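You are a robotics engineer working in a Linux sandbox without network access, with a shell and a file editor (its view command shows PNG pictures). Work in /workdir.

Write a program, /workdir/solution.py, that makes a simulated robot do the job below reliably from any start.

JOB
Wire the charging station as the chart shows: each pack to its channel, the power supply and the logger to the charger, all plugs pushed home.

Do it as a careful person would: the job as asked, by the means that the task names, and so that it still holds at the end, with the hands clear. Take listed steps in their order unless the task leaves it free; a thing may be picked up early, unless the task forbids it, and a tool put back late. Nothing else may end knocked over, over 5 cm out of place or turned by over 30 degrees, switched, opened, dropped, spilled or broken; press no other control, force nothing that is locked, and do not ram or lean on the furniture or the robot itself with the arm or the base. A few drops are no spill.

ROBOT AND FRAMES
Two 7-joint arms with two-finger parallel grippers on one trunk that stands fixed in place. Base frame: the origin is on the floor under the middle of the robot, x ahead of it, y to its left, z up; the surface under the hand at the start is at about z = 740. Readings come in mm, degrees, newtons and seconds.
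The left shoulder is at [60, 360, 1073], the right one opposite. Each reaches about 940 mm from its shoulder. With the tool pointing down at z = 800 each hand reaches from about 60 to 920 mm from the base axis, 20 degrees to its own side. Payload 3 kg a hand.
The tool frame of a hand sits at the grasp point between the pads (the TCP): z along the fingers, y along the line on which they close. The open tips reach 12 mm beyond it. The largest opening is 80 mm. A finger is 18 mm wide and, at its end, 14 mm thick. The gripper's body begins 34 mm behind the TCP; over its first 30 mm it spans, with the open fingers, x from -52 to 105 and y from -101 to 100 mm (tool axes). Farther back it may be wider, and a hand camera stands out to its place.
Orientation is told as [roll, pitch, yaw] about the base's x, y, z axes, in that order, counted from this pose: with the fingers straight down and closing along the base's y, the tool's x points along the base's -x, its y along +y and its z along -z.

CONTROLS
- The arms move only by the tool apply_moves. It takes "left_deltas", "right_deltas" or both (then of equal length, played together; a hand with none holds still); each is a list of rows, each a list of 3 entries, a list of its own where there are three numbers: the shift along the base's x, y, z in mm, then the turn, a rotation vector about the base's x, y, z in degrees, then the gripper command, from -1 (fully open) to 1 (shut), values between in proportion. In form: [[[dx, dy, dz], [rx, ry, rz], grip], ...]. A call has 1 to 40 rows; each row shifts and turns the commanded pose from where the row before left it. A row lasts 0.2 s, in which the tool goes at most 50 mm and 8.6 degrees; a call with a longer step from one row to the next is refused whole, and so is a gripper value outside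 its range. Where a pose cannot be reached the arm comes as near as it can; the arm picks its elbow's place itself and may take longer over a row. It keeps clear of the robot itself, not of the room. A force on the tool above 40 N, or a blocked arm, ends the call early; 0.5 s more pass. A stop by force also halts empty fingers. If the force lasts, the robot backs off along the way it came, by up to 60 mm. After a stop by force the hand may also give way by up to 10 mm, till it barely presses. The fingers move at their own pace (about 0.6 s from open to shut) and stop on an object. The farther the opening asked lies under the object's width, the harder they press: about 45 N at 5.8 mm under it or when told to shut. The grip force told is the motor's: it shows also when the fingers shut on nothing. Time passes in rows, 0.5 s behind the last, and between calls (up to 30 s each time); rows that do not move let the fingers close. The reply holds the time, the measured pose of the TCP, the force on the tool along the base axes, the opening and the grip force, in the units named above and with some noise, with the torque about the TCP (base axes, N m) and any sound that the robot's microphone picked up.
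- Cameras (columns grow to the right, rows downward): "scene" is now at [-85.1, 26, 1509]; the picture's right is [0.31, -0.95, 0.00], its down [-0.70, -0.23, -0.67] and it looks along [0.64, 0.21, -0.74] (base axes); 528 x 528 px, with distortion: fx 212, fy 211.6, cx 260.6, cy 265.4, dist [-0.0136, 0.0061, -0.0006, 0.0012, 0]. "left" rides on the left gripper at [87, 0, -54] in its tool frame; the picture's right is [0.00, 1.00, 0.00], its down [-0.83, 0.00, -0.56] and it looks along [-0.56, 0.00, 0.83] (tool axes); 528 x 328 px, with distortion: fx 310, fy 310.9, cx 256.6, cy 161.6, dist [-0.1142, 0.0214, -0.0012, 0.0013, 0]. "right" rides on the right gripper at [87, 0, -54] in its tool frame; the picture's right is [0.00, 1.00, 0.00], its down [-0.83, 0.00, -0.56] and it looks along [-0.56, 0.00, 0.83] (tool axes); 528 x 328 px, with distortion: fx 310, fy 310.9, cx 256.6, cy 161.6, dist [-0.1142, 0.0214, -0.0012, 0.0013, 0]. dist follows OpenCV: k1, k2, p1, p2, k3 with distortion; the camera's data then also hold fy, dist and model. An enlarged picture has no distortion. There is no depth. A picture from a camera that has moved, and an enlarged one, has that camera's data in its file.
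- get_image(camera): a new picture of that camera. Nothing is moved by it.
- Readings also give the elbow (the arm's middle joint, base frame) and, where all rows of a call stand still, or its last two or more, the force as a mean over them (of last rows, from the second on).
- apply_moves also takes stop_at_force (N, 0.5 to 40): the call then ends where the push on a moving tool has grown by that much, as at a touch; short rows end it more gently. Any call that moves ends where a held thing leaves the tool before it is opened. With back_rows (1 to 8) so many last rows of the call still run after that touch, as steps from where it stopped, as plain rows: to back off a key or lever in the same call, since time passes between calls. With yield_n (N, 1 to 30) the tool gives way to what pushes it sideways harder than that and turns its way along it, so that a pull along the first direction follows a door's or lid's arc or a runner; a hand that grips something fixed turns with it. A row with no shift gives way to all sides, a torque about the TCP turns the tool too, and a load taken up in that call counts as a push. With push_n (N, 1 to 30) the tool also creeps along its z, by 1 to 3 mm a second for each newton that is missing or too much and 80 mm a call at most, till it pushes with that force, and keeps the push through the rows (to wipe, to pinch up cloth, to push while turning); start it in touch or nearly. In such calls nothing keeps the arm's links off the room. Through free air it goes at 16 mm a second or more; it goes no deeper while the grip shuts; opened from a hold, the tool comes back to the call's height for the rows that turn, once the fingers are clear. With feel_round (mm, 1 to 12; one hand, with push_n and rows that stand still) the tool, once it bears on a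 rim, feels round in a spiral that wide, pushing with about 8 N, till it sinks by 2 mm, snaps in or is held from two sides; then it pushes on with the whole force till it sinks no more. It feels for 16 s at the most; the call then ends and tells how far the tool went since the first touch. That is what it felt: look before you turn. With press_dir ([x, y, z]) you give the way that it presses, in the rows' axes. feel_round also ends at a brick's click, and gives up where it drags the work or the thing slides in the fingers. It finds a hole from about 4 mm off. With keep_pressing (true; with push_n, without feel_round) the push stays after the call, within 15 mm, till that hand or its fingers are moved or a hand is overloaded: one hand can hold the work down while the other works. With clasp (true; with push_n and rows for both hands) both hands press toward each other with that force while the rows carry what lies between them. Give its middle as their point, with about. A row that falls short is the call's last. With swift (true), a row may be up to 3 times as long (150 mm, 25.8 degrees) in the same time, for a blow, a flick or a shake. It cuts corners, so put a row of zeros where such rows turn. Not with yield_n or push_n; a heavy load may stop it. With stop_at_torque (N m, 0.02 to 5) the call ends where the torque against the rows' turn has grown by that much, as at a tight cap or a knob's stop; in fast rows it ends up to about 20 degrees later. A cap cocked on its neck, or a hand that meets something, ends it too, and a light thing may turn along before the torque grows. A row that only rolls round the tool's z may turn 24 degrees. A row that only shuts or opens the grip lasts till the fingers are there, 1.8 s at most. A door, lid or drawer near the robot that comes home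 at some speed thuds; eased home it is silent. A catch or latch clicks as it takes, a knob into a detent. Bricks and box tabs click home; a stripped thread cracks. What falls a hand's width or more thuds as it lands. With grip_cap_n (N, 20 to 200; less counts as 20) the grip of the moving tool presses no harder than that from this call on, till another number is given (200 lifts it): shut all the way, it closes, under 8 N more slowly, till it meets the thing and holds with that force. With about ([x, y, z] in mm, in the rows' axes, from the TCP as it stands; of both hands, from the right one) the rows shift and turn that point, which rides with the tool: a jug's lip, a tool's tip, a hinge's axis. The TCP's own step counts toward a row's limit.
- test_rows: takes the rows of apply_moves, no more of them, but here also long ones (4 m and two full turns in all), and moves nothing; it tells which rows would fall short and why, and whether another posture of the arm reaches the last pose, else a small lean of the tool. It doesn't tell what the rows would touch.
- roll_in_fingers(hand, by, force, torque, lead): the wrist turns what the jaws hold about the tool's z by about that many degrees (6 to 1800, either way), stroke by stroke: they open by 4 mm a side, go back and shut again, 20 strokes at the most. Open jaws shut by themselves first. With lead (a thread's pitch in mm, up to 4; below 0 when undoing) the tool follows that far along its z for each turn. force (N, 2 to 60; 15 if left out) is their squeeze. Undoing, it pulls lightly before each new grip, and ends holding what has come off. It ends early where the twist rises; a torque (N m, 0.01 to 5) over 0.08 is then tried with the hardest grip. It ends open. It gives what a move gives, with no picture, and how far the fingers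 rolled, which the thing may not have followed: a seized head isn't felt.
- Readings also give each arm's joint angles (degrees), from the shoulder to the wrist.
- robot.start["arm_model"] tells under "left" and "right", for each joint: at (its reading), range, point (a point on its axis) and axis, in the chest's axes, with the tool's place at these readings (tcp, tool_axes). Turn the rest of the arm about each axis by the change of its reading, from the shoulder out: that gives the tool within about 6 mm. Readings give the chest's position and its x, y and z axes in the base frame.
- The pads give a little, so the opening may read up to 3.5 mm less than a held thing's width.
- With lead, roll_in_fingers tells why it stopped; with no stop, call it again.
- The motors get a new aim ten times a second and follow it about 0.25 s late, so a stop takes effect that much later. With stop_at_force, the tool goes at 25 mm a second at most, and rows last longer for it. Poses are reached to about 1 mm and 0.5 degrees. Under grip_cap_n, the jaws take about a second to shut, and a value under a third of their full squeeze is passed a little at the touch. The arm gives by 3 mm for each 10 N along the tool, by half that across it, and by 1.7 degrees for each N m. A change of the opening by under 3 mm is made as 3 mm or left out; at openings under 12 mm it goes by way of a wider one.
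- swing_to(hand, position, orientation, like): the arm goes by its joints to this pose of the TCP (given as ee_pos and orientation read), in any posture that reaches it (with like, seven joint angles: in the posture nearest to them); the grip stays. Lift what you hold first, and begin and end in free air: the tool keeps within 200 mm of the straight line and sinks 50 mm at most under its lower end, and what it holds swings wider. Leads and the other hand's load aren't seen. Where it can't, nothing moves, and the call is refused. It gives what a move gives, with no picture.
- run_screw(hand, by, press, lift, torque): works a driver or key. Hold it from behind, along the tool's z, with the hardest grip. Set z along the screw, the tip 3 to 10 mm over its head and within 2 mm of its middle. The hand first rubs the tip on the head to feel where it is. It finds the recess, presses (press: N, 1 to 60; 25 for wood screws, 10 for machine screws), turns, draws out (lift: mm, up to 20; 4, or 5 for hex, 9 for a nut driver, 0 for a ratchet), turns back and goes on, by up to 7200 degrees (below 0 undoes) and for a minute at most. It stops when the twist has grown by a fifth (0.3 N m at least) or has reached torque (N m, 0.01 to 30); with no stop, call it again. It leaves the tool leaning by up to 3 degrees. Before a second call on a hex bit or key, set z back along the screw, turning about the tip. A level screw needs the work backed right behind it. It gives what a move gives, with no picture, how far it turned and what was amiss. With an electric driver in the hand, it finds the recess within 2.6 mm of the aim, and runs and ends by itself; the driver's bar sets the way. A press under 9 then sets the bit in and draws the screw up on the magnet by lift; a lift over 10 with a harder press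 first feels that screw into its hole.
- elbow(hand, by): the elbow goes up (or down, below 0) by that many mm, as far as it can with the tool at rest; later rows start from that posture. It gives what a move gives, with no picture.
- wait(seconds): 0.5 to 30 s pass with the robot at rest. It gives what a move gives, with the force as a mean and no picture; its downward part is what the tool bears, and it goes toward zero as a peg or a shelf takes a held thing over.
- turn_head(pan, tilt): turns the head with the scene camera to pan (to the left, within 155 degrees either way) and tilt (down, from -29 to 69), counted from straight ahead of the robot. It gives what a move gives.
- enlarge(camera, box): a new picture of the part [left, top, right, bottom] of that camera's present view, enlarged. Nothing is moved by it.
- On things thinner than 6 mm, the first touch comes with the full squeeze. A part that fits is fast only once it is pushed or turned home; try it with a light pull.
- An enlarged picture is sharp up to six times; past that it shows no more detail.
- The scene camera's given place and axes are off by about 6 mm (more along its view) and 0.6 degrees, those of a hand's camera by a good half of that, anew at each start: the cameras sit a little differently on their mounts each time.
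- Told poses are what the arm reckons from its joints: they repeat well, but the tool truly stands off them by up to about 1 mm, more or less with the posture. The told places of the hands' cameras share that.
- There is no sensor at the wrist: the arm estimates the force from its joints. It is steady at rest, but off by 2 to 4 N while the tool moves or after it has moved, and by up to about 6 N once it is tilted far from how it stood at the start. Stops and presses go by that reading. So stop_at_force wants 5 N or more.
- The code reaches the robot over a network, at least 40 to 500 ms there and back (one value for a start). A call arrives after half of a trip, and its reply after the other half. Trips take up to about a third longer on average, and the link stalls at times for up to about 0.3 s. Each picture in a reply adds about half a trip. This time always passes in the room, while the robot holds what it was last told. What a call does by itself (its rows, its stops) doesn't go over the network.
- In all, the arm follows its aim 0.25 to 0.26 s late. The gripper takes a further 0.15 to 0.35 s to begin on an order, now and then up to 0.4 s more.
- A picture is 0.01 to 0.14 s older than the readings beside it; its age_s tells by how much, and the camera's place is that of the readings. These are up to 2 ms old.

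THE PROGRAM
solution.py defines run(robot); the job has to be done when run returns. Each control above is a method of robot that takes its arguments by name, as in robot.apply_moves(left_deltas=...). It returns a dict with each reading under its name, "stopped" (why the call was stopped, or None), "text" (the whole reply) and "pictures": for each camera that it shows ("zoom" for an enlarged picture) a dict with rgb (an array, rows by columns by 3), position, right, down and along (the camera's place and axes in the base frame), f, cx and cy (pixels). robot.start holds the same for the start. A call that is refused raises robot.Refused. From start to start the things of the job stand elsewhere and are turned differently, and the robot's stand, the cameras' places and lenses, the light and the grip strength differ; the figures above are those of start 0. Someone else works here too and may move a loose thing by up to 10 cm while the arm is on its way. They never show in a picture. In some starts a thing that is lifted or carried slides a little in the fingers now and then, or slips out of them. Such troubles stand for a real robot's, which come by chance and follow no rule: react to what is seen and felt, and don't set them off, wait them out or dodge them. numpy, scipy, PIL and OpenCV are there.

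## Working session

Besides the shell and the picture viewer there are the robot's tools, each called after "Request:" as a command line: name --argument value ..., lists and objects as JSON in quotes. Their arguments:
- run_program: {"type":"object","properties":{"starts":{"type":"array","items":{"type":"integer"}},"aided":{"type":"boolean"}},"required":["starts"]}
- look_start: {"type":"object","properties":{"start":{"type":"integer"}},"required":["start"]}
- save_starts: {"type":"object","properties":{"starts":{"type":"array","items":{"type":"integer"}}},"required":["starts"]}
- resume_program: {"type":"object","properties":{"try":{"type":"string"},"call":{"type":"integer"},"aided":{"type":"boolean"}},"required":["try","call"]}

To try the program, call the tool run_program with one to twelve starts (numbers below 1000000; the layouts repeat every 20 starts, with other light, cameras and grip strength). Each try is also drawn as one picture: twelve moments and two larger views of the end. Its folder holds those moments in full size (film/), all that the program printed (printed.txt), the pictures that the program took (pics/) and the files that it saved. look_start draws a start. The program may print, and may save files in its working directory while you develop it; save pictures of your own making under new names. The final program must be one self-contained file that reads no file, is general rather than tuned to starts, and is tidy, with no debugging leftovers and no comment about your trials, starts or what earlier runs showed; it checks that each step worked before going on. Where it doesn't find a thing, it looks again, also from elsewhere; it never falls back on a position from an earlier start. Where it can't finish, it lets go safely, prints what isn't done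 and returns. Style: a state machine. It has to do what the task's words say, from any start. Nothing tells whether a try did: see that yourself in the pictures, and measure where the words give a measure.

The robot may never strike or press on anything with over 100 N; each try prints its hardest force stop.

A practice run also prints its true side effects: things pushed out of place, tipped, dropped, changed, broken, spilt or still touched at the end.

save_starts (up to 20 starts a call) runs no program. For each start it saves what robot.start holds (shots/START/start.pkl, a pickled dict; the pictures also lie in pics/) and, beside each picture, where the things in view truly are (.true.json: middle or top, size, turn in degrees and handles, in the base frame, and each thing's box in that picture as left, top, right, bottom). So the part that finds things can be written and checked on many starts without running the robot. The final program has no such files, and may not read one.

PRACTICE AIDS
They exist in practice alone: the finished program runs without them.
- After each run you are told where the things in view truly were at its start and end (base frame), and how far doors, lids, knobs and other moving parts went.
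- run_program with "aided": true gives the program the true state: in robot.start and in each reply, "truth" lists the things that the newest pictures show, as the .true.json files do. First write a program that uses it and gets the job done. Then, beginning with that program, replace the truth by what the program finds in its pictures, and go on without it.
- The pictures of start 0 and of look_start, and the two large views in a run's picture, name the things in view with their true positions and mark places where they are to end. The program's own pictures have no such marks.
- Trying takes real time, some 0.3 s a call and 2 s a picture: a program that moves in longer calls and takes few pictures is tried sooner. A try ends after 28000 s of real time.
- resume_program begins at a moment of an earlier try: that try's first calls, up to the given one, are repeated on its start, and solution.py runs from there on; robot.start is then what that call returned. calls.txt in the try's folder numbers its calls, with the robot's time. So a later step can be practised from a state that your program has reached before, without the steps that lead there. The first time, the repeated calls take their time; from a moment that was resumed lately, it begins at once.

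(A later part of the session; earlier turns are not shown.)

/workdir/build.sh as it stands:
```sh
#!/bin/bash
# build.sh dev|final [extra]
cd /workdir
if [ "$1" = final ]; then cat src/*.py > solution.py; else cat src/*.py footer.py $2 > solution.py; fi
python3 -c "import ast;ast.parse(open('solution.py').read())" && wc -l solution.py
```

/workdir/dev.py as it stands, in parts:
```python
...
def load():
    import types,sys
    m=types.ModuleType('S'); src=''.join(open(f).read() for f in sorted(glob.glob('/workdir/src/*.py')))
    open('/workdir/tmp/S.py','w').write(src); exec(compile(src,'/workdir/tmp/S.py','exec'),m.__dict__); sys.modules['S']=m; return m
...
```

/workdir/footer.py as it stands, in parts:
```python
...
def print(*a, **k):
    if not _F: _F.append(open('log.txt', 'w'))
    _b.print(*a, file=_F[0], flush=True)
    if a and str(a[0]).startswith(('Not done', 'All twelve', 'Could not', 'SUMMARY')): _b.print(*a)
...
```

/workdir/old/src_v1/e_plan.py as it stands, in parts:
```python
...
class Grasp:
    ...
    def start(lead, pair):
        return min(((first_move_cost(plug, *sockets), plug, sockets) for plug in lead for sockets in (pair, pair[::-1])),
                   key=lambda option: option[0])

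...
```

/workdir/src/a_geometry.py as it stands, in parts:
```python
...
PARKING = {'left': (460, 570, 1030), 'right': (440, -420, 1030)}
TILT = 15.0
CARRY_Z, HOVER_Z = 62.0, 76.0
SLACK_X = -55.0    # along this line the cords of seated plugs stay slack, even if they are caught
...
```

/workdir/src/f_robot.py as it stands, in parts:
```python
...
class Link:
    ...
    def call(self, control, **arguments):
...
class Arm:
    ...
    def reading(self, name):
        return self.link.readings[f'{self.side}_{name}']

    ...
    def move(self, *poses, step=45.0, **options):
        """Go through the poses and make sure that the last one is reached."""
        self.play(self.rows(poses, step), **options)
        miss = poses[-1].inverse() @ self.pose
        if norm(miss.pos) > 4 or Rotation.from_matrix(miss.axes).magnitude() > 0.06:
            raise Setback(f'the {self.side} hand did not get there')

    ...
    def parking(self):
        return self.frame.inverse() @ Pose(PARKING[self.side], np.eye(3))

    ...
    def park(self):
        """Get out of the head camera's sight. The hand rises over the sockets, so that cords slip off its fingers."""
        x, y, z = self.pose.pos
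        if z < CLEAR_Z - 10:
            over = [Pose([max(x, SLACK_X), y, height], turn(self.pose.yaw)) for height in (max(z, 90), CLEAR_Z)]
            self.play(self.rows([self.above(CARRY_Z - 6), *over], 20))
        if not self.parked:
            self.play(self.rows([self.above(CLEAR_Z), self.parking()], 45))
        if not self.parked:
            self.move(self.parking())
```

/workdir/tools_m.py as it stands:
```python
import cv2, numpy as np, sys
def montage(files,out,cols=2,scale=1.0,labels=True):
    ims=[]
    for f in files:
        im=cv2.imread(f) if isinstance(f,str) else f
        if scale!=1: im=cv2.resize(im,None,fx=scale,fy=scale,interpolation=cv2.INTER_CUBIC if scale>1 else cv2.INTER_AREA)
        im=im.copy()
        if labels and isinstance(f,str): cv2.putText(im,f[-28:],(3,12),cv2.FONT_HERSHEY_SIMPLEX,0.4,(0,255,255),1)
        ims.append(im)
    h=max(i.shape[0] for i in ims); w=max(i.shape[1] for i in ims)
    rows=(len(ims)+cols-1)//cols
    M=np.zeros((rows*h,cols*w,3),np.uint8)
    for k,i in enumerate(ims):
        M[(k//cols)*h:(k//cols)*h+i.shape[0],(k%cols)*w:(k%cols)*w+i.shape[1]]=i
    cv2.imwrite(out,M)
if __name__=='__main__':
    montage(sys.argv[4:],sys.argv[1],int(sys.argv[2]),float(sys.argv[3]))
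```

```bash
cd /workdir && cat footer.py x_res.py mkres.py; ls runs | tail -30; cat show.py lg.py
```

```text
# ======================= development harness =======================
import pickle, time as _time
np.set_printoptions(precision=1, suppress=True, linewidth=200)
_LOG = []
import builtins as _b
_F = []
def print(*a, **k):
    if not _F: _F.append(open('log.txt', 'w'))
    _b.print(*a, file=_F[0], flush=True)
    if a and str(a[0]).startswith(('Not done', 'All twelve', 'Could not', 'SUMMARY')): _b.print(*a)
_N = [0]
class _Proxy:
    def __init__(s, robot): s._r = robot; s.start = robot.start; s.Refused = robot.Refused; s.n = 0; s.truth = []
    def __getattr__(s, name):
        def call(**kw):
            s.n += 1
            if s.n > 900: raise RuntimeError('call limit')
            try: r = getattr(s._r, name)(**kw)
            except s._r.Refused as e:
                print('   REFUSED', e); raise
            if 'pictures' in r and r['pictures']: s.truth = r.get('truth', [])
            if name == 'apply_moves':
                h = 'left' if 'left_deltas' in kw else 'right'; arm = _JOB[0].arms[h == 'right']; p = arm.frame.inverse() @ Pose(r[h + '_ee_pos'], turn(*r[h + '_orientation'][::-1]))
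                extra = [x for x in r['text'].split('\n') if not x.startswith(('t:', 'left_', 'right_', 'chest', 'head')) and 'joints allow' not in x]
                print(f'   c{s.n} t{r["t"]} {h[0]} n{len(kw[h + "_deltas"])}', p.pos, 'y%.0f p%.1f' % (p.yaw, p.pitch), 'w', r[h + '_width'], 'F', r[h + '_wrist_force'], 'J', ' '.join('%.0f' % j for j in r[h + '_joint angles']), {k: v for k, v in kw.items() if 'deltas' not in k and k != 'press_dir'} or '', (r['stopped'] or '')[:90], extra or '')
            return r
        return call
_JOB = [None]
_STATES = {}
def _pp(p): return p and (p.pos, p.axes)
def _save(name, im, q=88):
    cv2.imwrite(name + '.jpg', np.ascontiguousarray(np.clip(im, 0, 255).astype(np.uint8)[:, :, ::-1]), [cv2.IMWRITE_JPEG_QUALITY, q])
def _im(x, gain=1): return np.ascontiguousarray(np.clip(x * gain, 0, 255).astype(np.uint8))
def _poly(im, uv, c, closed=False): cv2.polylines(im, [np.round(uv).astype(np.int32)], closed, c, 1)
def _hull(im, uv, c): cv2.polylines(im, [cv2.convexHull(np.round(uv).astype(np.int32))], True, c, 1)
def _name(p): n = _JOB[0].plugs.index(p); return f'{n // 2}{"ab"[n % 2]}'
def _tag(): return 'd%03d' % _JOB[0].link.robot.n
def _wrap_state(name):
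    f = getattr(Job, name)
    def g(self):
        t = _time.process_time()
        print(f'{name.upper()} @c{self.link.robot.n}')
        try: return f(self)
        finally:
            if name == 'choose': _draw_choice(self)
            if name == 'calibrate': print('   frames', [(a.frame.pos, round(a.frame.yaw, 2), a.mount and a.mount.pos) for a in self.arms])
            if _time.process_time() - t > 6: print('   cpu %.1f' % (_time.process_time() - t))
    setattr(Job, name, g)
def _draw_choice(job):
    if job.table is None: return
    T = job.table; im = _im(T.rgb); g = job.grasp
    if g and g.way is Way.PRESS and g.plug.firm: return print(f'    -> - {g.plug.kind} SECURE goal {g.plug.goal} {g.arm.side} cost 0')
    _STATES[job.link.robot.n] = dict(plugs=[dict(kind=p.kind, pose=_pp(p.pose), seen=p.seen, socket=p.socket, goal=p.goal, whole=p.whole, handled=p.handled, mate=job.plugs.index(p.mate)) for p in job.plugs], frame=_pp(job.frame), mount=_pp(job.mount), arms=[(_pp(a.frame), _pp(a.mount)) for a in job.arms], cam=T.camera.pos)
    cols = [(0, 0, 255), (0, 200, 255), (255, 0, 255), (0, 160, 0), (120, 60, 255), (0, 255, 0)]
    for n, lead in enumerate((a, b) for a, b in itertools.combinations(job.plugs, 2) if a.mate is b):
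        for m, p in enumerate(lead):
            if p.seen:
                _hull(im, T.project(p.pose(plug_corners(p.kind))), cols[n])
                u = T.project(p.pose([30, 0, 0]) if p.socket is None else p.pose([-30, 12, -25])); cv2.putText(im, _name(p) + ('C' if bool(p.beneath) else ''), (int(u[0]) - 8, int(u[1])), 0, 0.4, cols[n], 1)
            if p.cord is not None and (m == 0 or not p.whole): _poly(im, T.project(p.cord), cols[n])
    g = job.grasp
    print('   ', ' '.join(f'{n // 2}{"ab"[n % 2]}:' + (f'S{p.socket}' + '?' * (not p.firm) if p.socket is not None else '(%.0f,%.0f,%.0f)' % (*p.pose.pos[:2], p.pose.yaw) if p.seen else 'UNSEEN') + '!' * (not p.whole) + 'C' * bool(p.beneath) + ('' if job.plugs[n ^ 1] is p.mate else '=' + _name(p.mate)) for n, p in enumerate(job.plugs)))
    if g and (g.way is Way.UNPLUG or not all(p.firm for p in job.plugs)):
        n = job.plugs.index(g.plug)
        print(f'    -> {n // 2}{"ab"[n % 2]} {g.plug.kind} {g.way.name} goal {g.plug.goal} {g.arm.side} cost %.1f' % g.cost, g.pose.pos, 'yaw %.0f tilt %.0f open %.0f' % (g.pose.yaw, -g.pose.pitch, g.opening), g.end.pos if g.end else '', 'SLIDE' * (g.slide is not None), 'ENTRY %s' % g.entry if g.entry is not None else '')
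        for s in (-1, 1): _hull(im, T.project(g.pose(grid((-9, 9), (s * g.opening / 2, s * (g.opening / 2 + 14)), [-12]))), (255, 255, 255))
        if g.entry is not None: _hull(im, T.project(g.pose.shifted(g.entry)(grid((-9, 9), (-14, 14), [-12]))), (255, 255, 0))
        if g.end: _poly(im, T.project([g.pose.pos * [1, 1, 0], g.end.pos * [1, 1, 0]]), (255, 255, 255))
    cv2.putText(im, _tag() + (' ' + g.way.name if g else ''), (5, 390), 0, 0.6, (255, 255, 0), 1)
    _save(_tag() + '_survey', im)
for _s in State:
    if _s is not State.DONE: _wrap_state(_s.name.lower())
_gauge = gauge_plug
def gauge_plug(view, kind, expected):
    p, q = _gauge(view, kind, expected)
    job = _JOB[0]; im = _im(view.rgb.astype(np.float32), 1.4)
    for c, w, m, a in plug_parts(kind, 0.5)[:2]: _hull(im, view.project(p(m)), (0, 255, 255))
    w = job.grasp.arm.told_pose @ p
    T = [t for t in job.link.robot.truth if 'plug' in t['name'] and norm(np.array(t['centre']) - w.pos) < 15]
    print('    gauge', kind, 'exp', expected.pos, '%.1f' % expected.pitch, 'got', p.pos, '%.1f' % p.pitch, 'q %.1f' % q, *(('err', w.pos - T[0]['centre'], 'pitch %.1f' % w.pitch, T[0].get('tilt')) if T else ()))
    _save(_tag() + '_gauge', im); return p, q
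_loc = locate_plug
def locate_plug(maps, kind, old, sight):
    p = _loc(maps, kind, old, sight); ims = []
    for m in maps:
        im = _im(m.rgb, 1.3); ims.append(im)
        _hull(im, m.project((p or old)(plug_corners(kind))), (0, 255, 255) if p else (255, 0, 255))
    _save(_tag() + '_near', np.hstack(ims))
    if p: print('    near', kind, p.pos, '%.0f' % p.yaw, 'shift', (p.pos - old.pos)[:2], '%.0f' % wrap(p.yaw - old.yaw), 'q 1', 'RAISED pitch %.0f z %.0f' % (p.pitch, p.pos[2]) if p.pos[2] != 6 else '')
    return p
_fs = fit_station
def fit_station(views, frame, spread, pads=(), **kw):
    r = _fs(views, frame, spread, pads, **kw)
    print('    fit_station from', frame.pos, 'to', r[0].pos, '%.2f' % r[0].yaw, 'mount', r[1].pos, Rotation.from_matrix(r[1].axes).as_rotvec(degrees=True) * 10, 'pads', len(pads), 'sightings', [k for _, k, _ in r[2]])
    return r
def run(robot):
    _JOB[0] = job = Job(_Proxy(robot))
    try:
        _EXTRA(job) if '_EXTRA' in globals() else job.run()
    finally:
        pickle.dump(_STATES, open('states.pkl', 'wb'))

_push = Job.push_home
def _push_home(self, seat):
    r = _push(self, seat); p = self.grasp.arm.pose
    print('    push', self.grasp.plug.kind, self.grasp.plug.goal, self.grasp.arm.side, 'OK' if r else 'FAILED', 'dev', p.pos - seat.pos)
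    return r
Job.push_home = _push_home
_rank = rank_plugs
def rank_plugs(leads, pairs):
    r = _rank(leads, pairs); P = _JOB[0].plugs
    print('    rank', ' '.join(f'{P.index(p) // 2}{"ab"[P.index(p) % 2]}>{g[p]}:%.1f' % t for t, p, g in r[:6]))
    return r


_RES = {501.4: (262, {'plugs': [{'kind': 'yellow', 'pose': [[-9.0, -165.0, 32.0], [[1.0, 0.0, 0.0], [0.0, 1.0, 0.0], [0.0, 0.0, 1.0]]], 'seen': True, 'socket': 9, 'goal': 9, 'whole': True, 'handled': False, 'mate': 1}, {'kind': 'yellow', 'pose': [[-9.0, -60.0, 32.0], [[1.0, 0.0, 0.0], [0.0, 1.0, 0.0], [0.0, 0.0, 1.0]]], 'seen': True, 'socket': 7, 'goal': 7, 'whole': True, 'handled': False, 'mate': 0}, {'kind': 'yellow', 'pose': [[-9.0, 225.0, 32.0], [[1.0, 0.0, 0.0], [0.0, 1.0, 0.0], [0.0, 0.0, 1.0]]], 'seen': True, 'socket': 1, 'goal': 1, 'whole': True, 'handled': False, 'mate': 3}, {'kind': 'yellow', 'pose': [[-9.0, 20.0, 32.0], [[1.0, 0.0, 0.0], [0.0, 1.0, 0.0], [0.0, 0.0, 1.0]]], 'seen': True, 'socket': 5, 'goal': 5, 'whole': True, 'handled': False, 'mate': 2}, {'kind': 'yellow', 'pose': [[-9.0, 165.0, 32.0], [[1.0, 0.0, 0.0], [0.0, 1.0, 0.0], [0.0, 0.0, 1.0]]], 'seen': True, 'socket': 2, 'goal': 2, 'whole': True, 'handled': False, 'mate': 5}, {'kind': 'yellow', 'pose': [[-9.0, 60.0, 32.0], [[1.0, 0.0, 0.0], [0.0, 1.0, 0.0], [0.0, 0.0, 1.0]]], 'seen': True, 'socket': 4, 'goal': 4, 'whole': True, 'handled': False, 'mate': 4}, {'kind': 'yellow', 'pose': [[-9.0, -225.0, 32.0], [[1.0, 0.0, 0.0], [0.0, 1.0, 0.0], [0.0, 0.0, 1.0]]], 'seen': True, 'socket': 10, 'goal': 10, 'whole': True, 'handled': False, 'mate': 7}, {'kind': 'yellow', 'pose': [[-9.0, -20.0, 32.0], [[1.0, 0.0, 0.0], [0.0, 1.0, 0.0], [0.0, 0.0, 1.0]]], 'seen': True, 'socket': 6, 'goal': 6, 'whole': True, 'handled': False, 'mate': 6}, {'kind': 'white',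 'pose': [[-88.16176349725923, -16.403747571558224, 6.0], [[0.9396926207859084, 0.3420201433256687, 0.0], [-0.3420201433256687, 0.9396926207859084, -0.0], [-0.0, 0.0, 1.0]]], 'seen': True, 'socket': None, 'goal': 8, 'whole': True, 'handled': False, 'mate': 9}, {'kind': 'white', 'pose': [[-105.45520673884563, -60.77104803969353, 6.0], [[0.9455185755993168, 0.3255681544571567, 0.0], [-0.3255681544571567, 0.9455185755993168, -0.0], [-0.0, 0.0, 1.0]]], 'seen': True, 'socket': None, 'goal': 11, 'whole': True, 'handled': False, 'mate': 8}, {'kind': 'black', 'pose': [[-8.0, 100.0, 32.0], [[1.0, 0.0, 0.0], [0.0, 1.0, 0.0], [0.0, 0.0, 1.0]]], 'seen': True, 'socket': 3, 'goal': 3, 'whole': True, 'handled': False, 'mate': 11}, {'kind': 'black', 'pose': [[-8.0, 295.0, 32.0], [[1.0, 0.0, 0.0], [0.0, 1.0, 0.0], [0.0, 0.0, 1.0]]], 'seen': True, 'socket': 0, 'goal': 0, 'whole': True, 'handled': False, 'mate': 10}], 'frame': [[658.2882122418733, 127.526836018794, 740.5080998807405], [[0.9999882385763768, 0.004850021537616369, 0.0], [-0.004850021537616369, 0.9999882385763768, -0.0], [-0.0, 0.0, 1.0]]], 'mount': [[-5.67692892361237e-05, 1.3813732977513848, 1.5797543187499694], [[0.9999928572152169, 0.00246643834376627, 0.0028639484009167883], [-0.002493144060931677, 0.999953095895538, 0.009358965841385626], [-0.0028407307577726255, -0.00936603922825339, 0.9999521026318894]]], 'arms': [[[[649.7754323817281, 124.14866014155388, 740.2262650541783], [[0.9999987841021238, 0.0015594211342253757, 0.0], [-0.0015594211342253757, 0.9999987841021238, -0.0], [-0.0, 0.0, 1.0]]], [[4.322111474245403, 0.21177370413613852, 2.195604753551793], [[0.999995615398926, -0.00295650798464493, 0.00016805790743853726], [0.002954109115349043, 0.9999133661761974, 0.012827056619529195], [-0.00020596664325452625, -0.012826503916606693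, 0.999917715802165]]]], [[[649.8153563966993, 124.61153668928362, 739.6822571315316], [[0.9999996253785329, 0.0008655881201657704, 0.0], [-0.0008655881201657704, 0.9999996253785329, -0.0], [-0.0, 0.0, 1.0]]], [[-3.3264740350966995, 3.3499126496761344, 4.330617182712905], [[0.9999976926222811, -0.0020098820974172094, -0.0007583693481777429], [0.00200135037187481, 0.9999365239284209, -0.011087953401570564], [0.0007806066889095275, 0.011086410054696945, 0.9999382391754484]]]]], 'cam': [-740.7177804741931, -116.2177754051881, 765.2934322112117]}), 530.2: (279, {'plugs': [{'kind': 'yellow', 'pose': [[-9.0, 165.0, 32.0], [[1.0, 0.0, 0.0], [0.0, 1.0, 0.0], [0.0, 0.0, 1.0]]], 'seen': True, 'socket': 2, 'goal': 2, 'whole': True, 'handled': False, 'mate': 1}, {'kind': 'yellow', 'pose': [[-9.0, 60.0, 32.0], [[1.0, 0.0, 0.0], [0.0, 1.0, 0.0], [0.0, 0.0, 1.0]]], 'seen': True, 'socket': 4, 'goal': 4, 'whole': True, 'handled': False, 'mate': 0}, {'kind': 'yellow', 'pose': [[-9.0, 20.0, 32.0], [[1.0, 0.0, 0.0], [0.0, 1.0, 0.0], [0.0, 0.0, 1.0]]], 'seen': True, 'socket': 5, 'goal': 5, 'whole': True, 'handled': False, 'mate': 3}, {'kind': 'yellow', 'pose': [[-9.0, 225.0, 32.0], [[1.0, 0.0, 0.0], [0.0, 1.0, 0.0], [0.0, 0.0, 1.0]]], 'seen': True, 'socket': 1, 'goal': 1, 'whole': True, 'handled': False, 'mate': 2}, {'kind': 'yellow', 'pose': [[-9.0, -225.0, 32.0], [[1.0, 0.0, 0.0], [0.0, 1.0, 0.0], [0.0, 0.0, 1.0]]], 'seen': True, 'socket': 10, 'goal': 10, 'whole': True, 'handled': False, 'mate': 5}, {'kind': 'yellow', 'pose': [[-41.85573384326483, -227.39741234919848, 6.0], [[0.9975640502598242, -0.0697564737441253, 0.0], [0.0697564737441253, 0.9975640502598242, 0.0], [-0.0, 0.0, 1.0]]], 'seen': True, 'socket': None, 'goal': 6, 'whole': True, 'handled': False, 'mate': 4}, {'kind': 'yellow',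 'pose': [[-9.0, -165.0, 32.0], [[1.0, 0.0, 0.0], [0.0, 1.0, 0.0], [0.0, 0.0, 1.0]]], 'seen': True, 'socket': 9, 'goal': 9, 'whole': True, 'handled': False, 'mate': 7}, {'kind': 'yellow', 'pose': [[-9.0, -60.0, 32.0], [[1.0, 0.0, 0.0], [0.0, 1.0, 0.0], [0.0, 0.0, 1.0]]], 'seen': True, 'socket': 7, 'goal': 7, 'whole': True, 'handled': False, 'mate': 6}, {'kind': 'white', 'pose': [[-8.5, -100.0, 32.0], [[1.0, 0.0, 0.0], [0.0, 1.0, 0.0], [0.0, 0.0, 1.0]]], 'seen': True, 'socket': 8, 'goal': 8, 'whole': True, 'handled': False, 'mate': 9}, {'kind': 'white', 'pose': [[-8.5, -295.0, 32.0], [[1.0, 0.0, 0.0], [0.0, 1.0, 0.0], [0.0, 0.0, 1.0]]], 'seen': True, 'socket': 11, 'goal': 11, 'whole': True, 'handled': False, 'mate': 8}, {'kind': 'black', 'pose': [[-124.25803705331978, 108.16075299957899, 6.0], [[0.898794046299167, 0.4383711467890774, 0.0], [-0.4383711467890774, 0.898794046299167, -0.0], [-0.0, 0.0, 1.0]]], 'seen': True, 'socket': None, 'goal': 0, 'whole': True, 'handled': False, 'mate': 11}, {'kind': 'black', 'pose': [[-109.06045223728327, 51.70951954817091, 6.0], [[0.9396926207859084, 0.3420201433256687, 0.0], [-0.3420201433256687, 0.9396926207859084, -0.0], [-0.0, 0.0, 1.0]]], 'seen': True, 'socket': None, 'goal': 3, 'whole': True, 'handled': False, 'mate': 10}], 'frame': [[595.2199221808837, 224.41954280380767, 739.6759410460878], [[0.9999852673219916, 0.005428180078537516, 0.0], [-0.005428180078537516, 0.9999852673219916, -0.0], [-0.0, 0.0, 1.0]]], 'mount': [[3.70625026373807e-05, -0.8119547018960116, -1.0326113765142855], [[0.9999898814998127, -0.0027315945237862157, -0.003574253677053499], [0.0027139878220397676, 0.9999842059735901, -0.004921592574588995], [0.003587641020521582, 0.004911842294501204, 0.9999815011474871]]], 'arms': [[[[599.8601762315145, 224.65689542297986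, 740.4450472317681], [[0.9999997857824268, -0.0006545495402680005, 0.0], [0.0006545495402680005, 0.9999997857824268, 0.0], [-0.0, 0.0, 1.0]]], [[-3.2888193182558134, -2.8875223846381917, 9.229695947345025], [[0.9999881558948869, -0.002557956381737225, -0.004140643560202753], [0.0025677734642942716, 0.9999939011251613, 0.0023673301242968714], [0.004134562779736804, -0.0023779343200490315, 0.9999886253448037]]]], [[[600.4541173293445, 224.99135672095449, 740.3672066252601], [[0.9999995727740894, 0.0009243655330613129, 0.0], [-0.0009243655330613129, 0.9999995727740894, -0.0], [-0.0, 0.0, 1.0]]], [[-3.0987488154945186, 1.6723503236277724, 3.896272399649018], [[0.9999701143878167, -0.0070394267027420136, -0.003196373400209341], [0.007053506944444251, 0.9999653756638733, 0.004415372373119377], [0.0031651810377164597, -0.004437786058988403, 0.9999851437315922]]]]], 'cam': [-682.2217047645079, -205.4278754658213, 765.1376440053033]}), 505.3: (262, {'plugs': [{'kind': 'yellow', 'pose': [[-9.0, 20.0, 32.0], [[1.0, 0.0, 0.0], [0.0, 1.0, 0.0], [0.0, 0.0, 1.0]]], 'seen': True, 'socket': 5, 'goal': 5, 'whole': True, 'handled': False, 'mate': 1}, {'kind': 'yellow', 'pose': [[-9.0, 225.0, 32.0], [[1.0, 0.0, 0.0], [0.0, 1.0, 0.0], [0.0, 0.0, 1.0]]], 'seen': True, 'socket': 1, 'goal': 1, 'whole': True, 'handled': False, 'mate': 0}, {'kind': 'yellow', 'pose': [[-9.0, -165.0, 32.0], [[1.0, 0.0, 0.0], [0.0, 1.0, 0.0], [0.0, 0.0, 1.0]]], 'seen': True, 'socket': 9, 'goal': 9, 'whole': True, 'handled': False, 'mate': 3}, {'kind': 'yellow', 'pose': [[-9.0, -60.0, 32.0], [[1.0, 0.0, 0.0], [0.0, 1.0, 0.0], [0.0, 0.0, 1.0]]], 'seen': True, 'socket': 7, 'goal': 7, 'whole': True, 'handled': False, 'mate': 2}, {'kind': 'yellow', 'pose': [[-9.0, 165.0, 32.0], [[1.0, 0.0, 0.0], [0.0, 1.0, 0.0], [0.0, 0.0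, 1.0]]], 'seen': True, 'socket': 2, 'goal': 2, 'whole': True, 'handled': False, 'mate': 5}, {'kind': 'yellow', 'pose': [[-9.0, 60.0, 32.0], [[1.0, 0.0, 0.0], [0.0, 1.0, 0.0], [0.0, 0.0, 1.0]]], 'seen': True, 'socket': 4, 'goal': 4, 'whole': True, 'handled': False, 'mate': 4}, {'kind': 'yellow', 'pose': [[-139.35954992319694, -232.82759798705038, 6.0], [[0.5735764363510462, 0.8191520442889918, 0.0], [-0.8191520442889918, 0.5735764363510462, -0.0], [-0.0, 0.0, 1.0]]], 'seen': True, 'socket': None, 'goal': 10, 'whole': True, 'handled': False, 'mate': 7}, {'kind': 'yellow', 'pose': [[-9.0, -20.0, 32.0], [[1.0, 0.0, 0.0], [0.0, 1.0, 0.0], [0.0, 0.0, 1.0]]], 'seen': True, 'socket': 6, 'goal': 6, 'whole': True, 'handled': False, 'mate': 6}, {'kind': 'white', 'pose': [[-8.5, -100.0, 32.0], [[1.0, 0.0, 0.0], [0.0, 1.0, 0.0], [0.0, 0.0, 1.0]]], 'seen': True, 'socket': 8, 'goal': 8, 'whole': True, 'handled': False, 'mate': 9}, {'kind': 'white', 'pose': [[-8.5, -295.0, 32.0], [[1.0, 0.0, 0.0], [0.0, 1.0, 0.0], [0.0, 0.0, 1.0]]], 'seen': True, 'socket': 11, 'goal': 11, 'whole': True, 'handled': False, 'mate': 8}, {'kind': 'black', 'pose': [[-8.0, 100.0, 32.0], [[1.0, 0.0, 0.0], [0.0, 1.0, 0.0], [0.0, 0.0, 1.0]]], 'seen': True, 'socket': 3, 'goal': 3, 'whole': True, 'handled': False, 'mate': 11}, {'kind': 'black', 'pose': [[-8.0, 295.0, 32.0], [[1.0, 0.0, 0.0], [0.0, 1.0, 0.0], [0.0, 0.0, 1.0]]], 'seen': True, 'socket': 0, 'goal': 0, 'whole': True, 'handled': False, 'mate': 10}], 'frame': [[750.1370620913443, 115.48994347889207, 739.892627589331], [[0.9998976689276192, 0.014305651789175061, 0.0], [-0.014305651789175061, 0.9998976689276192, -0.0], [-0.0, 0.0, 1.0]]], 'mount': [[0.00011211436028442742, -0.2961095663592909, -0.31172035643961843], [[0.9999955359495982, -0.0020500222179031333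, -0.002173819169598688], [0.002046140719255363, 0.9999963112319322, -0.0017862896421561199], [0.0021774730843379803, 0.001781833728149911, 0.9999960418319327]]], 'arms': [[[[750.3219123521419, 124.91430134957784, 739.5798493600129], [[0.9999999700207757, -0.00024486414154765084, 0.0], [0.00024486414154765084, 0.9999999700207757, 0.0], [-0.0, 0.0, 1.0]]], [[0.2360355996329499, -1.4583798426711803, -5.615052488279225], [[0.9999705115570539, 0.006862686545447202, -0.003446672265090585], [-0.006877591981223961, 0.9999669678034716, -0.004331515955232214], [0.0034168325776675937, 0.0043550930311033915, 0.9999846790925482]]]], [[[750.1419138007973, 124.4570735401993, 739.4407145753034], [[0.9999994893786186, 0.0010105654367895884, 0.0], [-0.0010105654367895884, 0.9999994893786186, -0.0], [-0.0, 0.0, 1.0]]], [[-0.18513913135919555, 0.5188157257281554, -4.001517562321261], [[0.9999874764940635, 0.0031010531581287582, 0.003928145153266884], [-0.003103763044991462, 0.9999949494167256, 0.0006839561396462693], [-0.003926004329495802, -0.0006961396058795663, 0.9999920509082328]]]]], 'cam': [-830.2403613254307, -110.57850198759341, 771.33731473153]}), 573.1: (315, {'plugs': [{'kind': 'yellow', 'pose': [[-9.0, 60.0, 32.0], [[1.0, 0.0, 0.0], [0.0, 1.0, 0.0], [0.0, 0.0, 1.0]]], 'seen': True, 'socket': 4, 'goal': 4, 'whole': True, 'handled': False, 'mate': 1}, {'kind': 'yellow', 'pose': [[-9.0, 165.0, 32.0], [[1.0, 0.0, 0.0], [0.0, 1.0, 0.0], [0.0, 0.0, 1.0]]], 'seen': True, 'socket': 2, 'goal': 2, 'whole': True, 'handled': False, 'mate': 0}, {'kind': 'yellow', 'pose': [[-9.0, -20.0, 32.0], [[1.0, 0.0, 0.0], [0.0, 1.0, 0.0], [0.0, 0.0, 1.0]]], 'seen': True, 'socket': 6, 'goal': 6, 'whole': True, 'handled': False, 'mate': 3}, {'kind': 'yellow', 'pose': [[-9.0, -225.0, 32.0], [[1.0, 0.0, 0.0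], [0.0, 1.0, 0.0], [0.0, 0.0, 1.0]]], 'seen': True, 'socket': 10, 'goal': 10, 'whole': True, 'handled': False, 'mate': 2}, {'kind': 'yellow', 'pose': [[-9.0, -60.0, 32.0], [[1.0, 0.0, 0.0], [0.0, 1.0, 0.0], [0.0, 0.0, 1.0]]], 'seen': True, 'socket': 7, 'goal': 7, 'whole': True, 'handled': False, 'mate': 5}, {'kind': 'yellow', 'pose': [[-9.0, -165.0, 32.0], [[1.0, 0.0, 0.0], [0.0, 1.0, 0.0], [0.0, 0.0, 1.0]]], 'seen': True, 'socket': 9, 'goal': 9, 'whole': True, 'handled': False, 'mate': 4}, {'kind': 'yellow', 'pose': [[-9.0, 225.0, 32.0], [[1.0, 0.0, 0.0], [0.0, 1.0, 0.0], [0.0, 0.0, 1.0]]], 'seen': True, 'socket': 1, 'goal': 1, 'whole': True, 'handled': False, 'mate': 7}, {'kind': 'yellow', 'pose': [[-9.0, 20.0, 32.0], [[1.0, 0.0, 0.0], [0.0, 1.0, 0.0], [0.0, 0.0, 1.0]]], 'seen': True, 'socket': 5, 'goal': 5, 'whole': True, 'handled': False, 'mate': 6}, {'kind': 'white', 'pose': [[-68.68039041133456, 20.05718651863677, 6.0], [[0.24192189559966767, -0.9702957262759965, 0.0], [0.9702957262759965, 0.24192189559966767, 0.0], [-0.0, 0.0, 1.0]]], 'seen': True, 'socket': None, 'goal': 8, 'whole': True, 'handled': False, 'mate': 9}, {'kind': 'white', 'pose': [[-8.5, -295.0, 32.0], [[1.0, 0.0, 0.0], [0.0, 1.0, 0.0], [0.0, 0.0, 1.0]]], 'seen': True, 'socket': 11, 'goal': 11, 'whole': True, 'handled': False, 'mate': 8}, {'kind': 'black', 'pose': [[-8.0, 295.0, 32.0], [[1.0, 0.0, 0.0], [0.0, 1.0, 0.0], [0.0, 0.0, 1.0]]], 'seen': True, 'socket': 0, 'goal': 0, 'whole': True, 'handled': False, 'mate': 11}, {'kind': 'black', 'pose': [[-8.0, 100.0, 32.0], [[1.0, 0.0, 0.0], [0.0, 1.0, 0.0], [0.0, 0.0, 1.0]]], 'seen': True, 'socket': 3, 'goal': 3, 'whole': True, 'handled': False, 'mate': 10}], 'frame': [[749.0937992623761, 169.39918262205583, 740.3682949591472], [[0.9999808568999848, 0.006187554732853381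, 0.0], [-0.006187554732853381, 0.9999808568999848, -0.0], [-0.0, 0.0, 1.0]]], 'mount': [[-0.00014108907298001564, 1.136314110071742, 0.9786195624259142], [[0.9999388984496526, -0.009310831498266309, -0.005958840835821817], [0.009325830017775427, 0.9999534028387697, 0.002494202406602513], [0.005935340072424197, -0.002549621143706442, 0.9999791353674577]]], 'arms': [[[[749.6093700455461, 175.1933128033619, 739.9352541514089], [[0.9999994967163981, 0.0010032781022805452, 0.0], [-0.0010032781022805452, 0.9999994967163981, -0.0], [-0.0, 0.0, 1.0]]], [[-3.2654500340191652, -2.005554453803982, 1.094038052771815], [[0.9999839414961768, 0.0017205107928875253, 0.005399684470632456], [-0.0017039733627191634, 0.9999938487345792, -0.003065773602626172], [-0.005404925952311957, 0.003056523452384007, 0.9999807220340975]]]], [[[750.2286640989785, 175.96832576650698, 739.5220405296449], [[0.9999919831558524, 0.004004200797335551, 0.0], [-0.004004200797335551, 0.9999919831558524, -0.0], [-0.0, 0.0, 1.0]]], [[0.8804767034228993, -4.022154394309631, 0.521132369051219], [[0.9999707843394753, -0.006965499612178702, -0.0031483777802755776], [0.006976377312996749, 0.999969688012708, 0.0034573422385008935], [0.0031242002306668647, -0.0034792055012827935, 0.9999890671912361]]]]], 'cam': [-824.8359396865225, -158.00651422065627, 777.2320752595407]}), 1236.1: (599, {'plugs': [{'kind': 'yellow', 'pose': [[-39.37992566814274, -219.810616531026, 6.0], [[0.9135454576426009, -0.4067366430758002, 0.0], [0.4067366430758002, 0.9135454576426009, 0.0], [-0.0, 0.0, 1.0]]], 'seen': True, 'socket': None, 'goal': 9, 'whole': True, 'handled': False, 'mate': 1}, {'kind': 'yellow', 'pose': [[-51.34584408563929, -85.15103745536939, 6.0], [[0.8191520442889918, -0.573576436351046, 0.0], [0.573576436351046, 0.8191520442889918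, 0.0], [-0.0, 0.0, 1.0]]], 'seen': True, 'socket': None, 'goal': 7, 'whole': True, 'handled': False, 'mate': 0}, {'kind': 'yellow', 'pose': [[-9.0, 225.0, 32.0], [[1.0, 0.0, 0.0], [0.0, 1.0, 0.0], [0.0, 0.0, 1.0]]], 'seen': True, 'socket': 1, 'goal': 1, 'whole': True, 'handled': False, 'mate': 3}, {'kind': 'yellow', 'pose': [[-9.0, 20.0, 32.0], [[1.0, 0.0, 0.0], [0.0, 1.0, 0.0], [0.0, 0.0, 1.0]]], 'seen': True, 'socket': 5, 'goal': 5, 'whole': True, 'handled': False, 'mate': 2}, {'kind': 'yellow', 'pose': [[-9.0, 165.0, 32.0], [[1.0, 0.0, 0.0], [0.0, 1.0, 0.0], [0.0, 0.0, 1.0]]], 'seen': True, 'socket': 2, 'goal': 2, 'whole': True, 'handled': False, 'mate': 5}, {'kind': 'yellow', 'pose': [[-9.0, 60.0, 32.0], [[1.0, 0.0, 0.0], [0.0, 1.0, 0.0], [0.0, 0.0, 1.0]]], 'seen': True, 'socket': 4, 'goal': 4, 'whole': True, 'handled': False, 'mate': 4}, {'kind': 'yellow', 'pose': [[-12.9446632784805, -233.81680901014687, 6.0], [[-0.9205048534524404, -0.39073112848927377, 0.0], [0.39073112848927377, -0.9205048534524404, 0.0], [-0.0, 0.0, 1.0]]], 'seen': True, 'socket': None, 'goal': 10, 'whole': True, 'handled': False, 'mate': 7}, {'kind': 'yellow', 'pose': [[-9.0, -20.0, 32.0], [[1.0, 0.0, 0.0], [0.0, 1.0, 0.0], [0.0, 0.0, 1.0]]], 'seen': True, 'socket': 6, 'goal': 6, 'whole': True, 'handled': False, 'mate': 6}, {'kind': 'white', 'pose': [[-8.5, -100.0, 32.0], [[1.0, 0.0, 0.0], [0.0, 1.0, 0.0], [0.0, 0.0, 1.0]]], 'seen': True, 'socket': 8, 'goal': 8, 'whole': True, 'handled': False, 'mate': 9}, {'kind': 'white', 'pose': [[-8.5, -295.0, 32.0], [[1.0, 0.0, 0.0], [0.0, 1.0, 0.0], [0.0, 0.0, 1.0]]], 'seen': True, 'socket': 11, 'goal': 11, 'whole': True, 'handled': False, 'mate': 8}, {'kind': 'black', 'pose': [[-8.0, 100.0, 32.0], [[1.0, 0.0, 0.0], [0.0, 1.0, 0.0], [0.0, 0.0, 1.0]]], 'seen':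 True, 'socket': 3, 'goal': 3, 'whole': True, 'handled': False, 'mate': 11}, {'kind': 'black', 'pose': [[-8.0, 295.0, 32.0], [[1.0, 0.0, 0.0], [0.0, 1.0, 0.0], [0.0, 0.0, 1.0]]], 'seen': True, 'socket': 0, 'goal': 0, 'whole': True, 'handled': False, 'mate': 10}], 'frame': [[658.2882122418733, 127.526836018794, 740.5080998807405], [[0.9999882385763768, 0.004850021537616369, 0.0], [-0.004850021537616369, 0.9999882385763768, -0.0], [-0.0, 0.0, 1.0]]], 'mount': [[-5.67692892361237e-05, 1.3813732977513848, 1.5797543187499694], [[0.9999928572152169, 0.00246643834376627, 0.0028639484009167883], [-0.002493144060931677, 0.999953095895538, 0.009358965841385626], [-0.0028407307577726255, -0.00936603922825339, 0.9999521026318894]]], 'arms': [[[[649.7754323817281, 124.14866014155388, 740.2262650541783], [[0.9999987841021238, 0.0015594211342253757, 0.0], [-0.0015594211342253757, 0.9999987841021238, -0.0], [-0.0, 0.0, 1.0]]], [[4.322111474245403, 0.21177370413613852, 2.195604753551793], [[0.999995615398926, -0.00295650798464493, 0.00016805790743853726], [0.002954109115349043, 0.9999133661761974, 0.012827056619529195], [-0.00020596664325452625, -0.012826503916606693, 0.999917715802165]]]], [[[649.8153563966993, 124.61153668928362, 739.6822571315316], [[0.9999996253785329, 0.0008655881201657704, 0.0], [-0.0008655881201657704, 0.9999996253785329, -0.0], [-0.0, 0.0, 1.0]]], [[-3.3264740350966995, 3.3499126496761344, 4.330617182712905], [[0.9999976926222811, -0.0020098820974172094, -0.0007583693481777429], [0.00200135037187481, 0.9999365239284209, -0.011087953401570564], [0.0007806066889095275, 0.011086410054696945, 0.9999382391754484]]]]], 'cam': [-740.7177798501195, -116.21785513884234, 765.2934321033483]})}
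< truncated lines 119-162 >
...): state = State.FINISH
        try: state = getattr(job, state.name.lower())()
        except Setback as e: print(f'{state.name}: {e}'); state = State.RECOVER
''' % (S, sys.argv[1]))
014_start40
014_start41
014_start44
014_start48
014_start49
014_start51
014_start52
014_start53
015_start44
016_start54
016_start55
016_start56
016_start57
016_start58
016_start59
016_start60
016_start69
017_start61
017_start62
017_start63
017_start64
017_start65
017_start66
017_start67
017_start68
017_start70
017_start71
017_start72
017_start73
018_start66
import sys,re,glob,os,cv2,numpy as np
from tools_m import montage
def brief(d):
    out=[];cur='';swapped=False
    for l in open(d+'/log.txt'):
        l=l.rstrip()
        m=re.match(r'CHOOSE @c(\d+)',l)
        if m:
            if cur: out.append(cur)
            cur='c'+m[1]; continue
        if l.startswith('    -> '):
            t=l.split(); cur+=' %s %s %s>%s %s %s'%(t[1],t[2][0],t[3],t[5],t[6][0],t[8])+(' SLIDE' if 'SLIDE' in l else '')+(' ENTRY' if 'ENTRY' in l else '')
        elif l.startswith('    push'): cur+=' |'+('ok' if ' OK' in l else 'MISS'+l[l.index('['):])
        elif 'RAISED' in l: cur+=' ('+l[l.index('pitch'):]+')'
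        elif l.startswith('LAY_DOWN @') : cur+=' |laydown'
        elif re.match(r'[A-Z_]+: ',l): cur+=' |'+l
        elif l.startswith('   c') and 'pop' in l: cur+=' |POP@'+l.split()[0]
        elif l.startswith('   c') and 'thud' in l: cur+=' |THUD@'+l.split()[0]
        elif l.startswith('   c') and 'feel_round' in l: cur+=' |feel'
        elif l.startswith('    0a:') and '=' in l and not swapped: swapped=True; cur+=' (REPAIRED)'
        elif 'UNSEEN' in l: cur+=' (unseen %s)'%','.join(re.findall(r'(\d[ab]):UNSEEN',l))
        elif l.startswith(('Not done','All twelve','Could')): cur+=' |'+l
    out.append(cur); return out
if __name__=='__main__':
    d=glob.glob('runs/'+sys.argv[1].replace('_','_start'))[0]
    if len(sys.argv)==2: print('\n'.join(l for l in brief(d) if 'SECURE' not in l or '|' in l))
    else:
        fs=[f'{d}/d{int(n):03d}_survey.jpg' if n.isdigit() else f'{d}/{n}' for n in sys.argv[2:]]
        montage(fs,'tmp/m.png',2,0.9 if len(fs)>2 else 1.0,False)
import sys,re,glob
d=glob.glob('runs/'+sys.argv[1].replace('_','_start'))[0]; a,b=int(sys.argv[2]),int(sys.argv[3]); n=0
for l in open(d+'/log.txt'):
    m=re.match(r'\s+c(\d+) t',l) or re.match(r'[A-Z_]+ @c(\d+)',l)
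    if m: n=int(m[1])
    if a<=n<=b:
        l=l.rstrip()
        l=re.sub(r"stopped in row (\d+) \((left|right) hand\): the force on the tool changed[^\[]*",r'TOUCH@\1 ',l,count=1)
        l=re.sub(r"stopped in row (\d+) \((left|right) hand\): the force on the tool passed[^\[]*",r'LIMIT@\1 ',l,count=1)
        l=re.sub(r"""(, )?["']stop(ped in row|s so far).*""",']',l)
        print(l.replace("'stop_at_force'",'f').replace('[]','')[:200])
```

```bash
cd /workdir && python3 lg.py 018_66 0 2000 | grep -E "^   c" | awk '{print}' | grep -E " l n" | sed -E 's/ w [0-9.]+ F \[[^]]*\]//' | cut -c1-150 | head -60; head -5 runs/017_start66/calls.txt | cut -c1-300; ls runs/017_start66 | grep -v jpg
```

```text
   c297 t594.4 l n15 [ -49.4 -117.4   86.3] y-8 p-8.2 J 151 -83 -100 105 -94 76 69
   c299 t597.5 l n8 [ -51.9 -119.4   75.7] y34 p-20.8 J 158 -79 -103 105 -101 84 118
   c301 t602.2 l n17 [ -51.4 -116.2   16.5] y35 p-21.0 J 159 -86 -106 102 -108 84 119 {f: 8}
   c302 t603.8 l n2 [ -51.4 -116.2   16.6] y35 p-21.1 J 159 -86 -106 102 -108 84 119
   c303 t606.4 l n10 [-124.9 -100.    62.2] y0 p0.2 J 146 -84 -101 115 -89 77 80
   c305 t609.5 l n10 [-30.  -99.4  42.2] y-0 p-23.6 J 150 -80 -108 109 -112 67 87
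   c306 t614.2 l n28 [-14.8 -99.4  42.3] y-0 p-23.3 J 151 -81 -108 106 -111 66 85 {f: 24} TOUCH@21 ['heard: snap']
   c307 t615.6 l n2 [-14.3 -99.2  42.4] y0 p-23.3 J 151 -81 -108 106 -111 66 85
   c308 t616.8 l n3 [-18.5 -99.5  75.2] y-0 p-23.4 J 150 -79 -106 108 -108 68 84
   c309 t619.8 l n12 [-18.6 -99.  200.4] y0 p-0.0 J 153 -76 -92 95 -76 87 67
   c310 t623.4 l n15 [-191.6  445.   290.3] y-0 p-0.2 J 66 -83 -69 134 -70 100 22
1 2.2 s apply_moves
2 5.0 s apply_moves
3 5.0 s get_image
4 5.5 s enlarge
5 5.6 s enlarge
calls.txt
film
film.png
log.txt
pics
printed.txt
solution.py
states.pkl
```

```bash
cd /workdir && python3 -c "
import pickle,glob
f=sorted(glob.glob('shots/*/start.pkl'))
print(len(f))
for p in f[:20]:
    s=pickle.load(open(p,'rb'))
    print(p, s['left_ee_pos'], s['left_joint angles'], s['right_ee_pos'], s['right_joint angles'])
print(s['arm_model'])
"
```

```text
20
shots/0/start.pkl [466.5, 469.6, 1039.2] [-17.1, -19.8, 2.0, 144.7, 0.8, 55.0, -15.7] [521.2, 5.1, 1036.8] [33.8, 8.7, 4.7, 112.6, -0.8, 58.7, 38.9]
shots/1/start.pkl [424.9, 397.7, 1022.7] [-6.8, -28.8, 0.9, 154.9, 0.6, 53.9, -6.4] [478.7, -77.6, 1033.5] [28.9, -4.8, 5.0, 130.0, 0.5, 54.7, 33.5]
shots/10/start.pkl [522.4, 460.9, 1101.5] [-14.7, -14.0, 2.2, 129.5, 0.6, 64.5, -12.7] [483.7, -39.0, 1033.8] [29.1, -0.4, 8.1, 124.9, 0.0, 55.6, 37.1]
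shots/11/start.pkl [535.3, 319.0, 1064.6] [0.8, -11.6, 3.9, 132.6, 0.9, 58.9, 4.2] [595.1, -145.3, 1051.1] [16.6, 6.0, 5.4, 114.1, -0.6, 60.0, 22.4]
shots/12/start.pkl [450.8, 356.6, 1018.5] [-3.4, -23.6, 3.9, 151.4, 2.0, 52.2, -1.0] [407.8, -49.0, 1092.5] [32.3, -15.0, 8.9, 131.7, 2.6, 63.2, 39.9]
shots/13/start.pkl [465.3, 334.7, 1029.1] [-1.4, -21.8, 4.9, 148.0, 2.2, 53.6, 1.8] [586.1, -131.3, 1069.8] [18.6, 4.5, 4.9, 113.1, -0.4, 62.5, 23.7]
shots/14/start.pkl [403.6, 514.6, 1056.2] [-25.7, -29.5, 1.4, 150.2, 0.8, 59.2, -24.9] [623.6, 8.4, 1080.4] [28.8, 22.2, 5.3, 86.9, -2.1, 70.9, 34.4]
shots/15/start.pkl [434.2, 532.3, 1022.4] [-25.6, -20.0, 0.9, 147.5, 0.4, 52.5, -25.0] [484.1, 27.7, 1091.2] [37.8, 3.8, 4.7, 110.8, -0.4, 65.4, 42.6]
shots/16/start.pkl [511.7, 422.1, 1087.8] [-9.5, -16.5, 1.6, 134.0, 0.5, 62.4, -8.2] [668.2, -170.5, 1091.9] [13.5, 14.9, 4.2, 95.8, -1.2, 69.4, 18.0]
shots/17/start.pkl [488.0, 394.8, 1054.8] [-4.5, -19.3, -0.1, 141.8, -0.1, 57.5, -4.6] [660.1, -47.4, 1099.4] [24.4, 22.5, 3.8, 83.7, -1.5, 73.9, 28.4]
shots/18/start.pkl [443.4, 329.7, 1066.2] [2.9, -28.5, 1.5, 147.9, 1.0, 60.7, 3.8] [656.9, -159.2, 1027.1] [13.8, 16.2, 5.3, 103.7, -1.7, 60.1, 19.7]
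shots/19/start.pkl [453.6, 333.6, 1079.4] [2.4, -27.3, 1.4, 145.0, 0.7, 62.3, 3.3] [546.9, -96.6, 1050.7] [13.0, 2.2, 15.6, 119.0, -0.9, 59.0, 28.8]
shots/2/start.pkl [577.2, 350.1, 1063.9] [1.2, -4.7, -0.2, 125.2, 0.0, 59.5, 1.1] [408.6, -41.6, 1108.2] [33.1, -14.7, 8.7, 129.1, 2.4, 65.4, 40.6]
shots/3/start.pkl [500.1, 422.6, 1061.2] [-11.5, -17.0, 3.2, 138.6, 1.1, 58.4, -9.0] [660.5, -42.4, 1073.1] [23.9, 23.6, 4.9, 85.9, -2.1, 70.6, 29.1]
shots/4/start.pkl [494.0, 420.7, 1048.9] [-11.1, -17.4, 3.0, 140.9, 1.1, 56.5, -8.9] [407.9, -46.1, 1084.9] [32.3, -14.3, 9.2, 132.1, 2.6, 62.1, 40.0]
shots/5/start.pkl [461.6, 406.6, 1009.1] [-9.2, -20.2, 2.6, 149.9, 1.2, 50.3, -7.5] [409.3, -35.3, 1085.2] [37.1, -12.7, 5.5, 130.6, 1.4, 62.1, 41.9]
shots/6/start.pkl [504.7, 448.0, 1078.1] [-10.5, -16.4, -0.7, 135.5, -0.2, 60.9, -11.0] [568.8, -18.3, 1108.3] [29.5, 10.0, 4.7, 100.2, -0.9, 69.9, 34.4]
shots/7/start.pkl [485.2, 302.4, 1028.1] [3.3, -17.4, 4.3, 144.2, 1.6, 53.2, 6.5] [505.4, -114.2, 1037.2] [24.0, -4.5, 4.8, 129.1, 0.5, 55.4, 28.5]
shots/8/start.pkl [478.1, 430.9, 1110.2] [-6.9, -23.2, -2.4, 136.9, -1.0, 66.3, -8.8] [485.0, -9.3, 1093.5] [34.0, -0.4, 5.5, 115.6, 0.0, 64.7, 39.5]
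shots/9/start.pkl [518.0, 347.8, 1045.5] [1.0, -13.6, 0.5, 137.7, 0.1, 55.9, 1.5] [650.8, -153.7, 1042.5] [15.5, 14.8, 4.1, 103.3, -1.1, 61.9, 20.1]
{'left': {'at': [1.0, -13.57, 0.55, 137.66, 0.14, 55.91, 1.46], 'range': [[-164.0, 164.0], [-99.0, 99.0], [-164.0, 164.0], [6.0, 174.0], [-164.0, 164.0], [-33.0, 179.0], [-209.0, 119.0]], 'point': [[60.0, 360.0, 0.0], [60.0, 360.0, 0.0], [-14.1, 361.3, 307.2], [66.0, 359.1, 326.5], [430.2, 349.7, 179.6], [430.2, 349.7, 179.6], [518.1, 347.5, 72.6]], 'axis': [[0.0, 0.0, -1.0], [0.0175, 0.9998, 0.0], [0.2346, -0.0041, -0.9721], [0.0267, 0.9996, 0.0022], [-0.8279, 0.0209, 0.5605], [0.0253, 0.9997, 0.0002], [0.0001, -0.0002, 1.0]], 'slides': [False, False, False, False, False, False, False], 'tcp': [518.1, 347.5, -27.4], 'tool_axes': [[-1.0, -0.0001, 0.0001], [-0.0001, 1.0, 0.0002], [-0.0001, 0.0002, -1.0]]}, 'right': {'at': [15.47, 14.82, 4.1, 103.31, -1.07, 61.94, 20.07], 'range': [[-164.0, 164.0], [-99.0, 99.0], [-164.0, 164.0], [6.0, 174.0], [-164.0, 164.0], [-33.0, 179.0], [-209.0, 119.0]], 'point': [[60.0, -360.0, 0.0], [60.0, -360.0, 0.0], [137.9, -338.4, 305.5], [213.0, -311.5, 284.4], [568.4, -184.0, 176.4], [568.4, -184.0, 176.4], [651.0, -153.8, 69.4]], 'axis': [[0.0, 0.0, 1.0], [-0.2668, 0.9638, 0.0], [0.2465, 0.0682, 0.9667], [-0.3327, 0.9429, 0.0183], [0.829, 0.3017, -0.4708], [-0.341, 0.94, 0.0018], [-0.0011, 0.0015, -1.0]], 'slides': [False, False, False, False, False, False, False], 'tcp': [650.9, -153.7, -30.6], 'tool_axes': [[-1.0, 0.0023, 0.0011], [0.0023, 1.0, 0.0015], [-0.0011, 0.0015, -1.0]]}}
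```

```bash
cd /workdir && cat mkres.py | cut -c1-260; python3 - <<'E'
import re
p='src/f_robot.py'; s=open(p).read()
s=s.replace("""        if not self.parked:
            self.move(self.parking())
""","""        if not self.parked:
            self.move(self.parking())
        sag = ELBOW_Z - self.reading('elbow')[2]
        if sag > 50:
            self.link.call('elbow', hand=self.side, by=sag)
""")
open(p,'w').write(s)
p='src/a_geometry.py'; s=open(p).read()
s=s.replace("""TILT = 15.0
""","""ELBOW_Z = 1390.0   # with the elbow this high in the base frame, the joints are far from their limits
TILT = 15.0
""")
open(p,'w').write(s)
p='footer.py'; s=open(p).read()
s=s.replace("""            if name == 'apply_moves':
""","""            if name == 'elbow':
                h = kw['hand']; print(f'   c{s.n} t{r["t"]} ELBOW', kw, r[h + '_elbow'], r[h + '_ee_pos'], 'J', r[h + '_joint angles'], r['stopped'], [x for x in r['text'].split('\\n') if not x.startswith(('t:', 'left_', 'right_', 'chest', 'head'))])
            if name == 'apply_moves':
""")
open(p,'w').write(s)
E
./build.sh dev x_res.py
```

```text
"""mkres.py 017_66:262 016_55:279 ... -> x_res.py: resumes the job at a saved survey (picked by the start time), for N calls"""
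import sys,pickle,glob,re,numpy as np
def plain(x):
    if isinstance(x,np.ndarray): return x.tolist()
    if isinstance(x,dict): return {k:plain(v) for k,v in x.items()}
    if isinstance(x,(list,tuple)): return [plain(v) for v in x]
    if isinstance(x,np.generic): return x.item()
    return x
S={}
for a in sys.argv[2:]:
    tag,n=a.split(':'); d=glob.glob('runs/'+tag.replace('_','_start'))[0]
    t=float(re.search(r'^ *%s +([\d.]+) s'%n,open(d+'/calls.txt').read(),re.M)[1])
    S[t]=(int(n),plain(pickle.load(open(d+'/states.pkl','rb'))[int(n)]))
open('x_res.py','w').write('''

_RES = %r
def _EXTRA(job):
    t = min(_RES, key=lambda t: abs(t - job.link.readings['t'])); n, s = _RES[t]
    P = lambda p: p and Pose(p[0], np.array(p[1]))
    job.link.robot.n = n
    job.frame, job.mount = P(s['frame']), P(s['mount'])
    for a, (f, m) in zip(job.arms, s['arms']): a.frame, a.mount, a.opening = P(f), P(m), a.reading('width')
    for p, q in zip(job.plugs, s['plugs']):
        p.pose, p.socket, p.goal, p.mate, p.firm = P(q['pose']), q['socket'], q['goal'], job.plugs[q['mate']], q['socket'] is not None
    for a, b in ((2, 4), (1, 5), (10, 6), (9, 7), (0, 3), (11, 8)): job.partner.update({a: b, b: a})
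    job.scene = job.link.picture('scene'); job.link.robot.n = n - 2
    state = State.SURVEY
    while state is not State.DONE:
        if state is State.CHOOSE and (job.link.robot.n > n + %s or all(p.firm for p in job.plugs)): state = State.FINISH
        try: state = getattr(job, state.name.lower())()
        except Setback as e: print(f'{state.name}: {e}'); state = State.RECOVER
''' % (S, sys.argv[1]))
2043 solution.py
```

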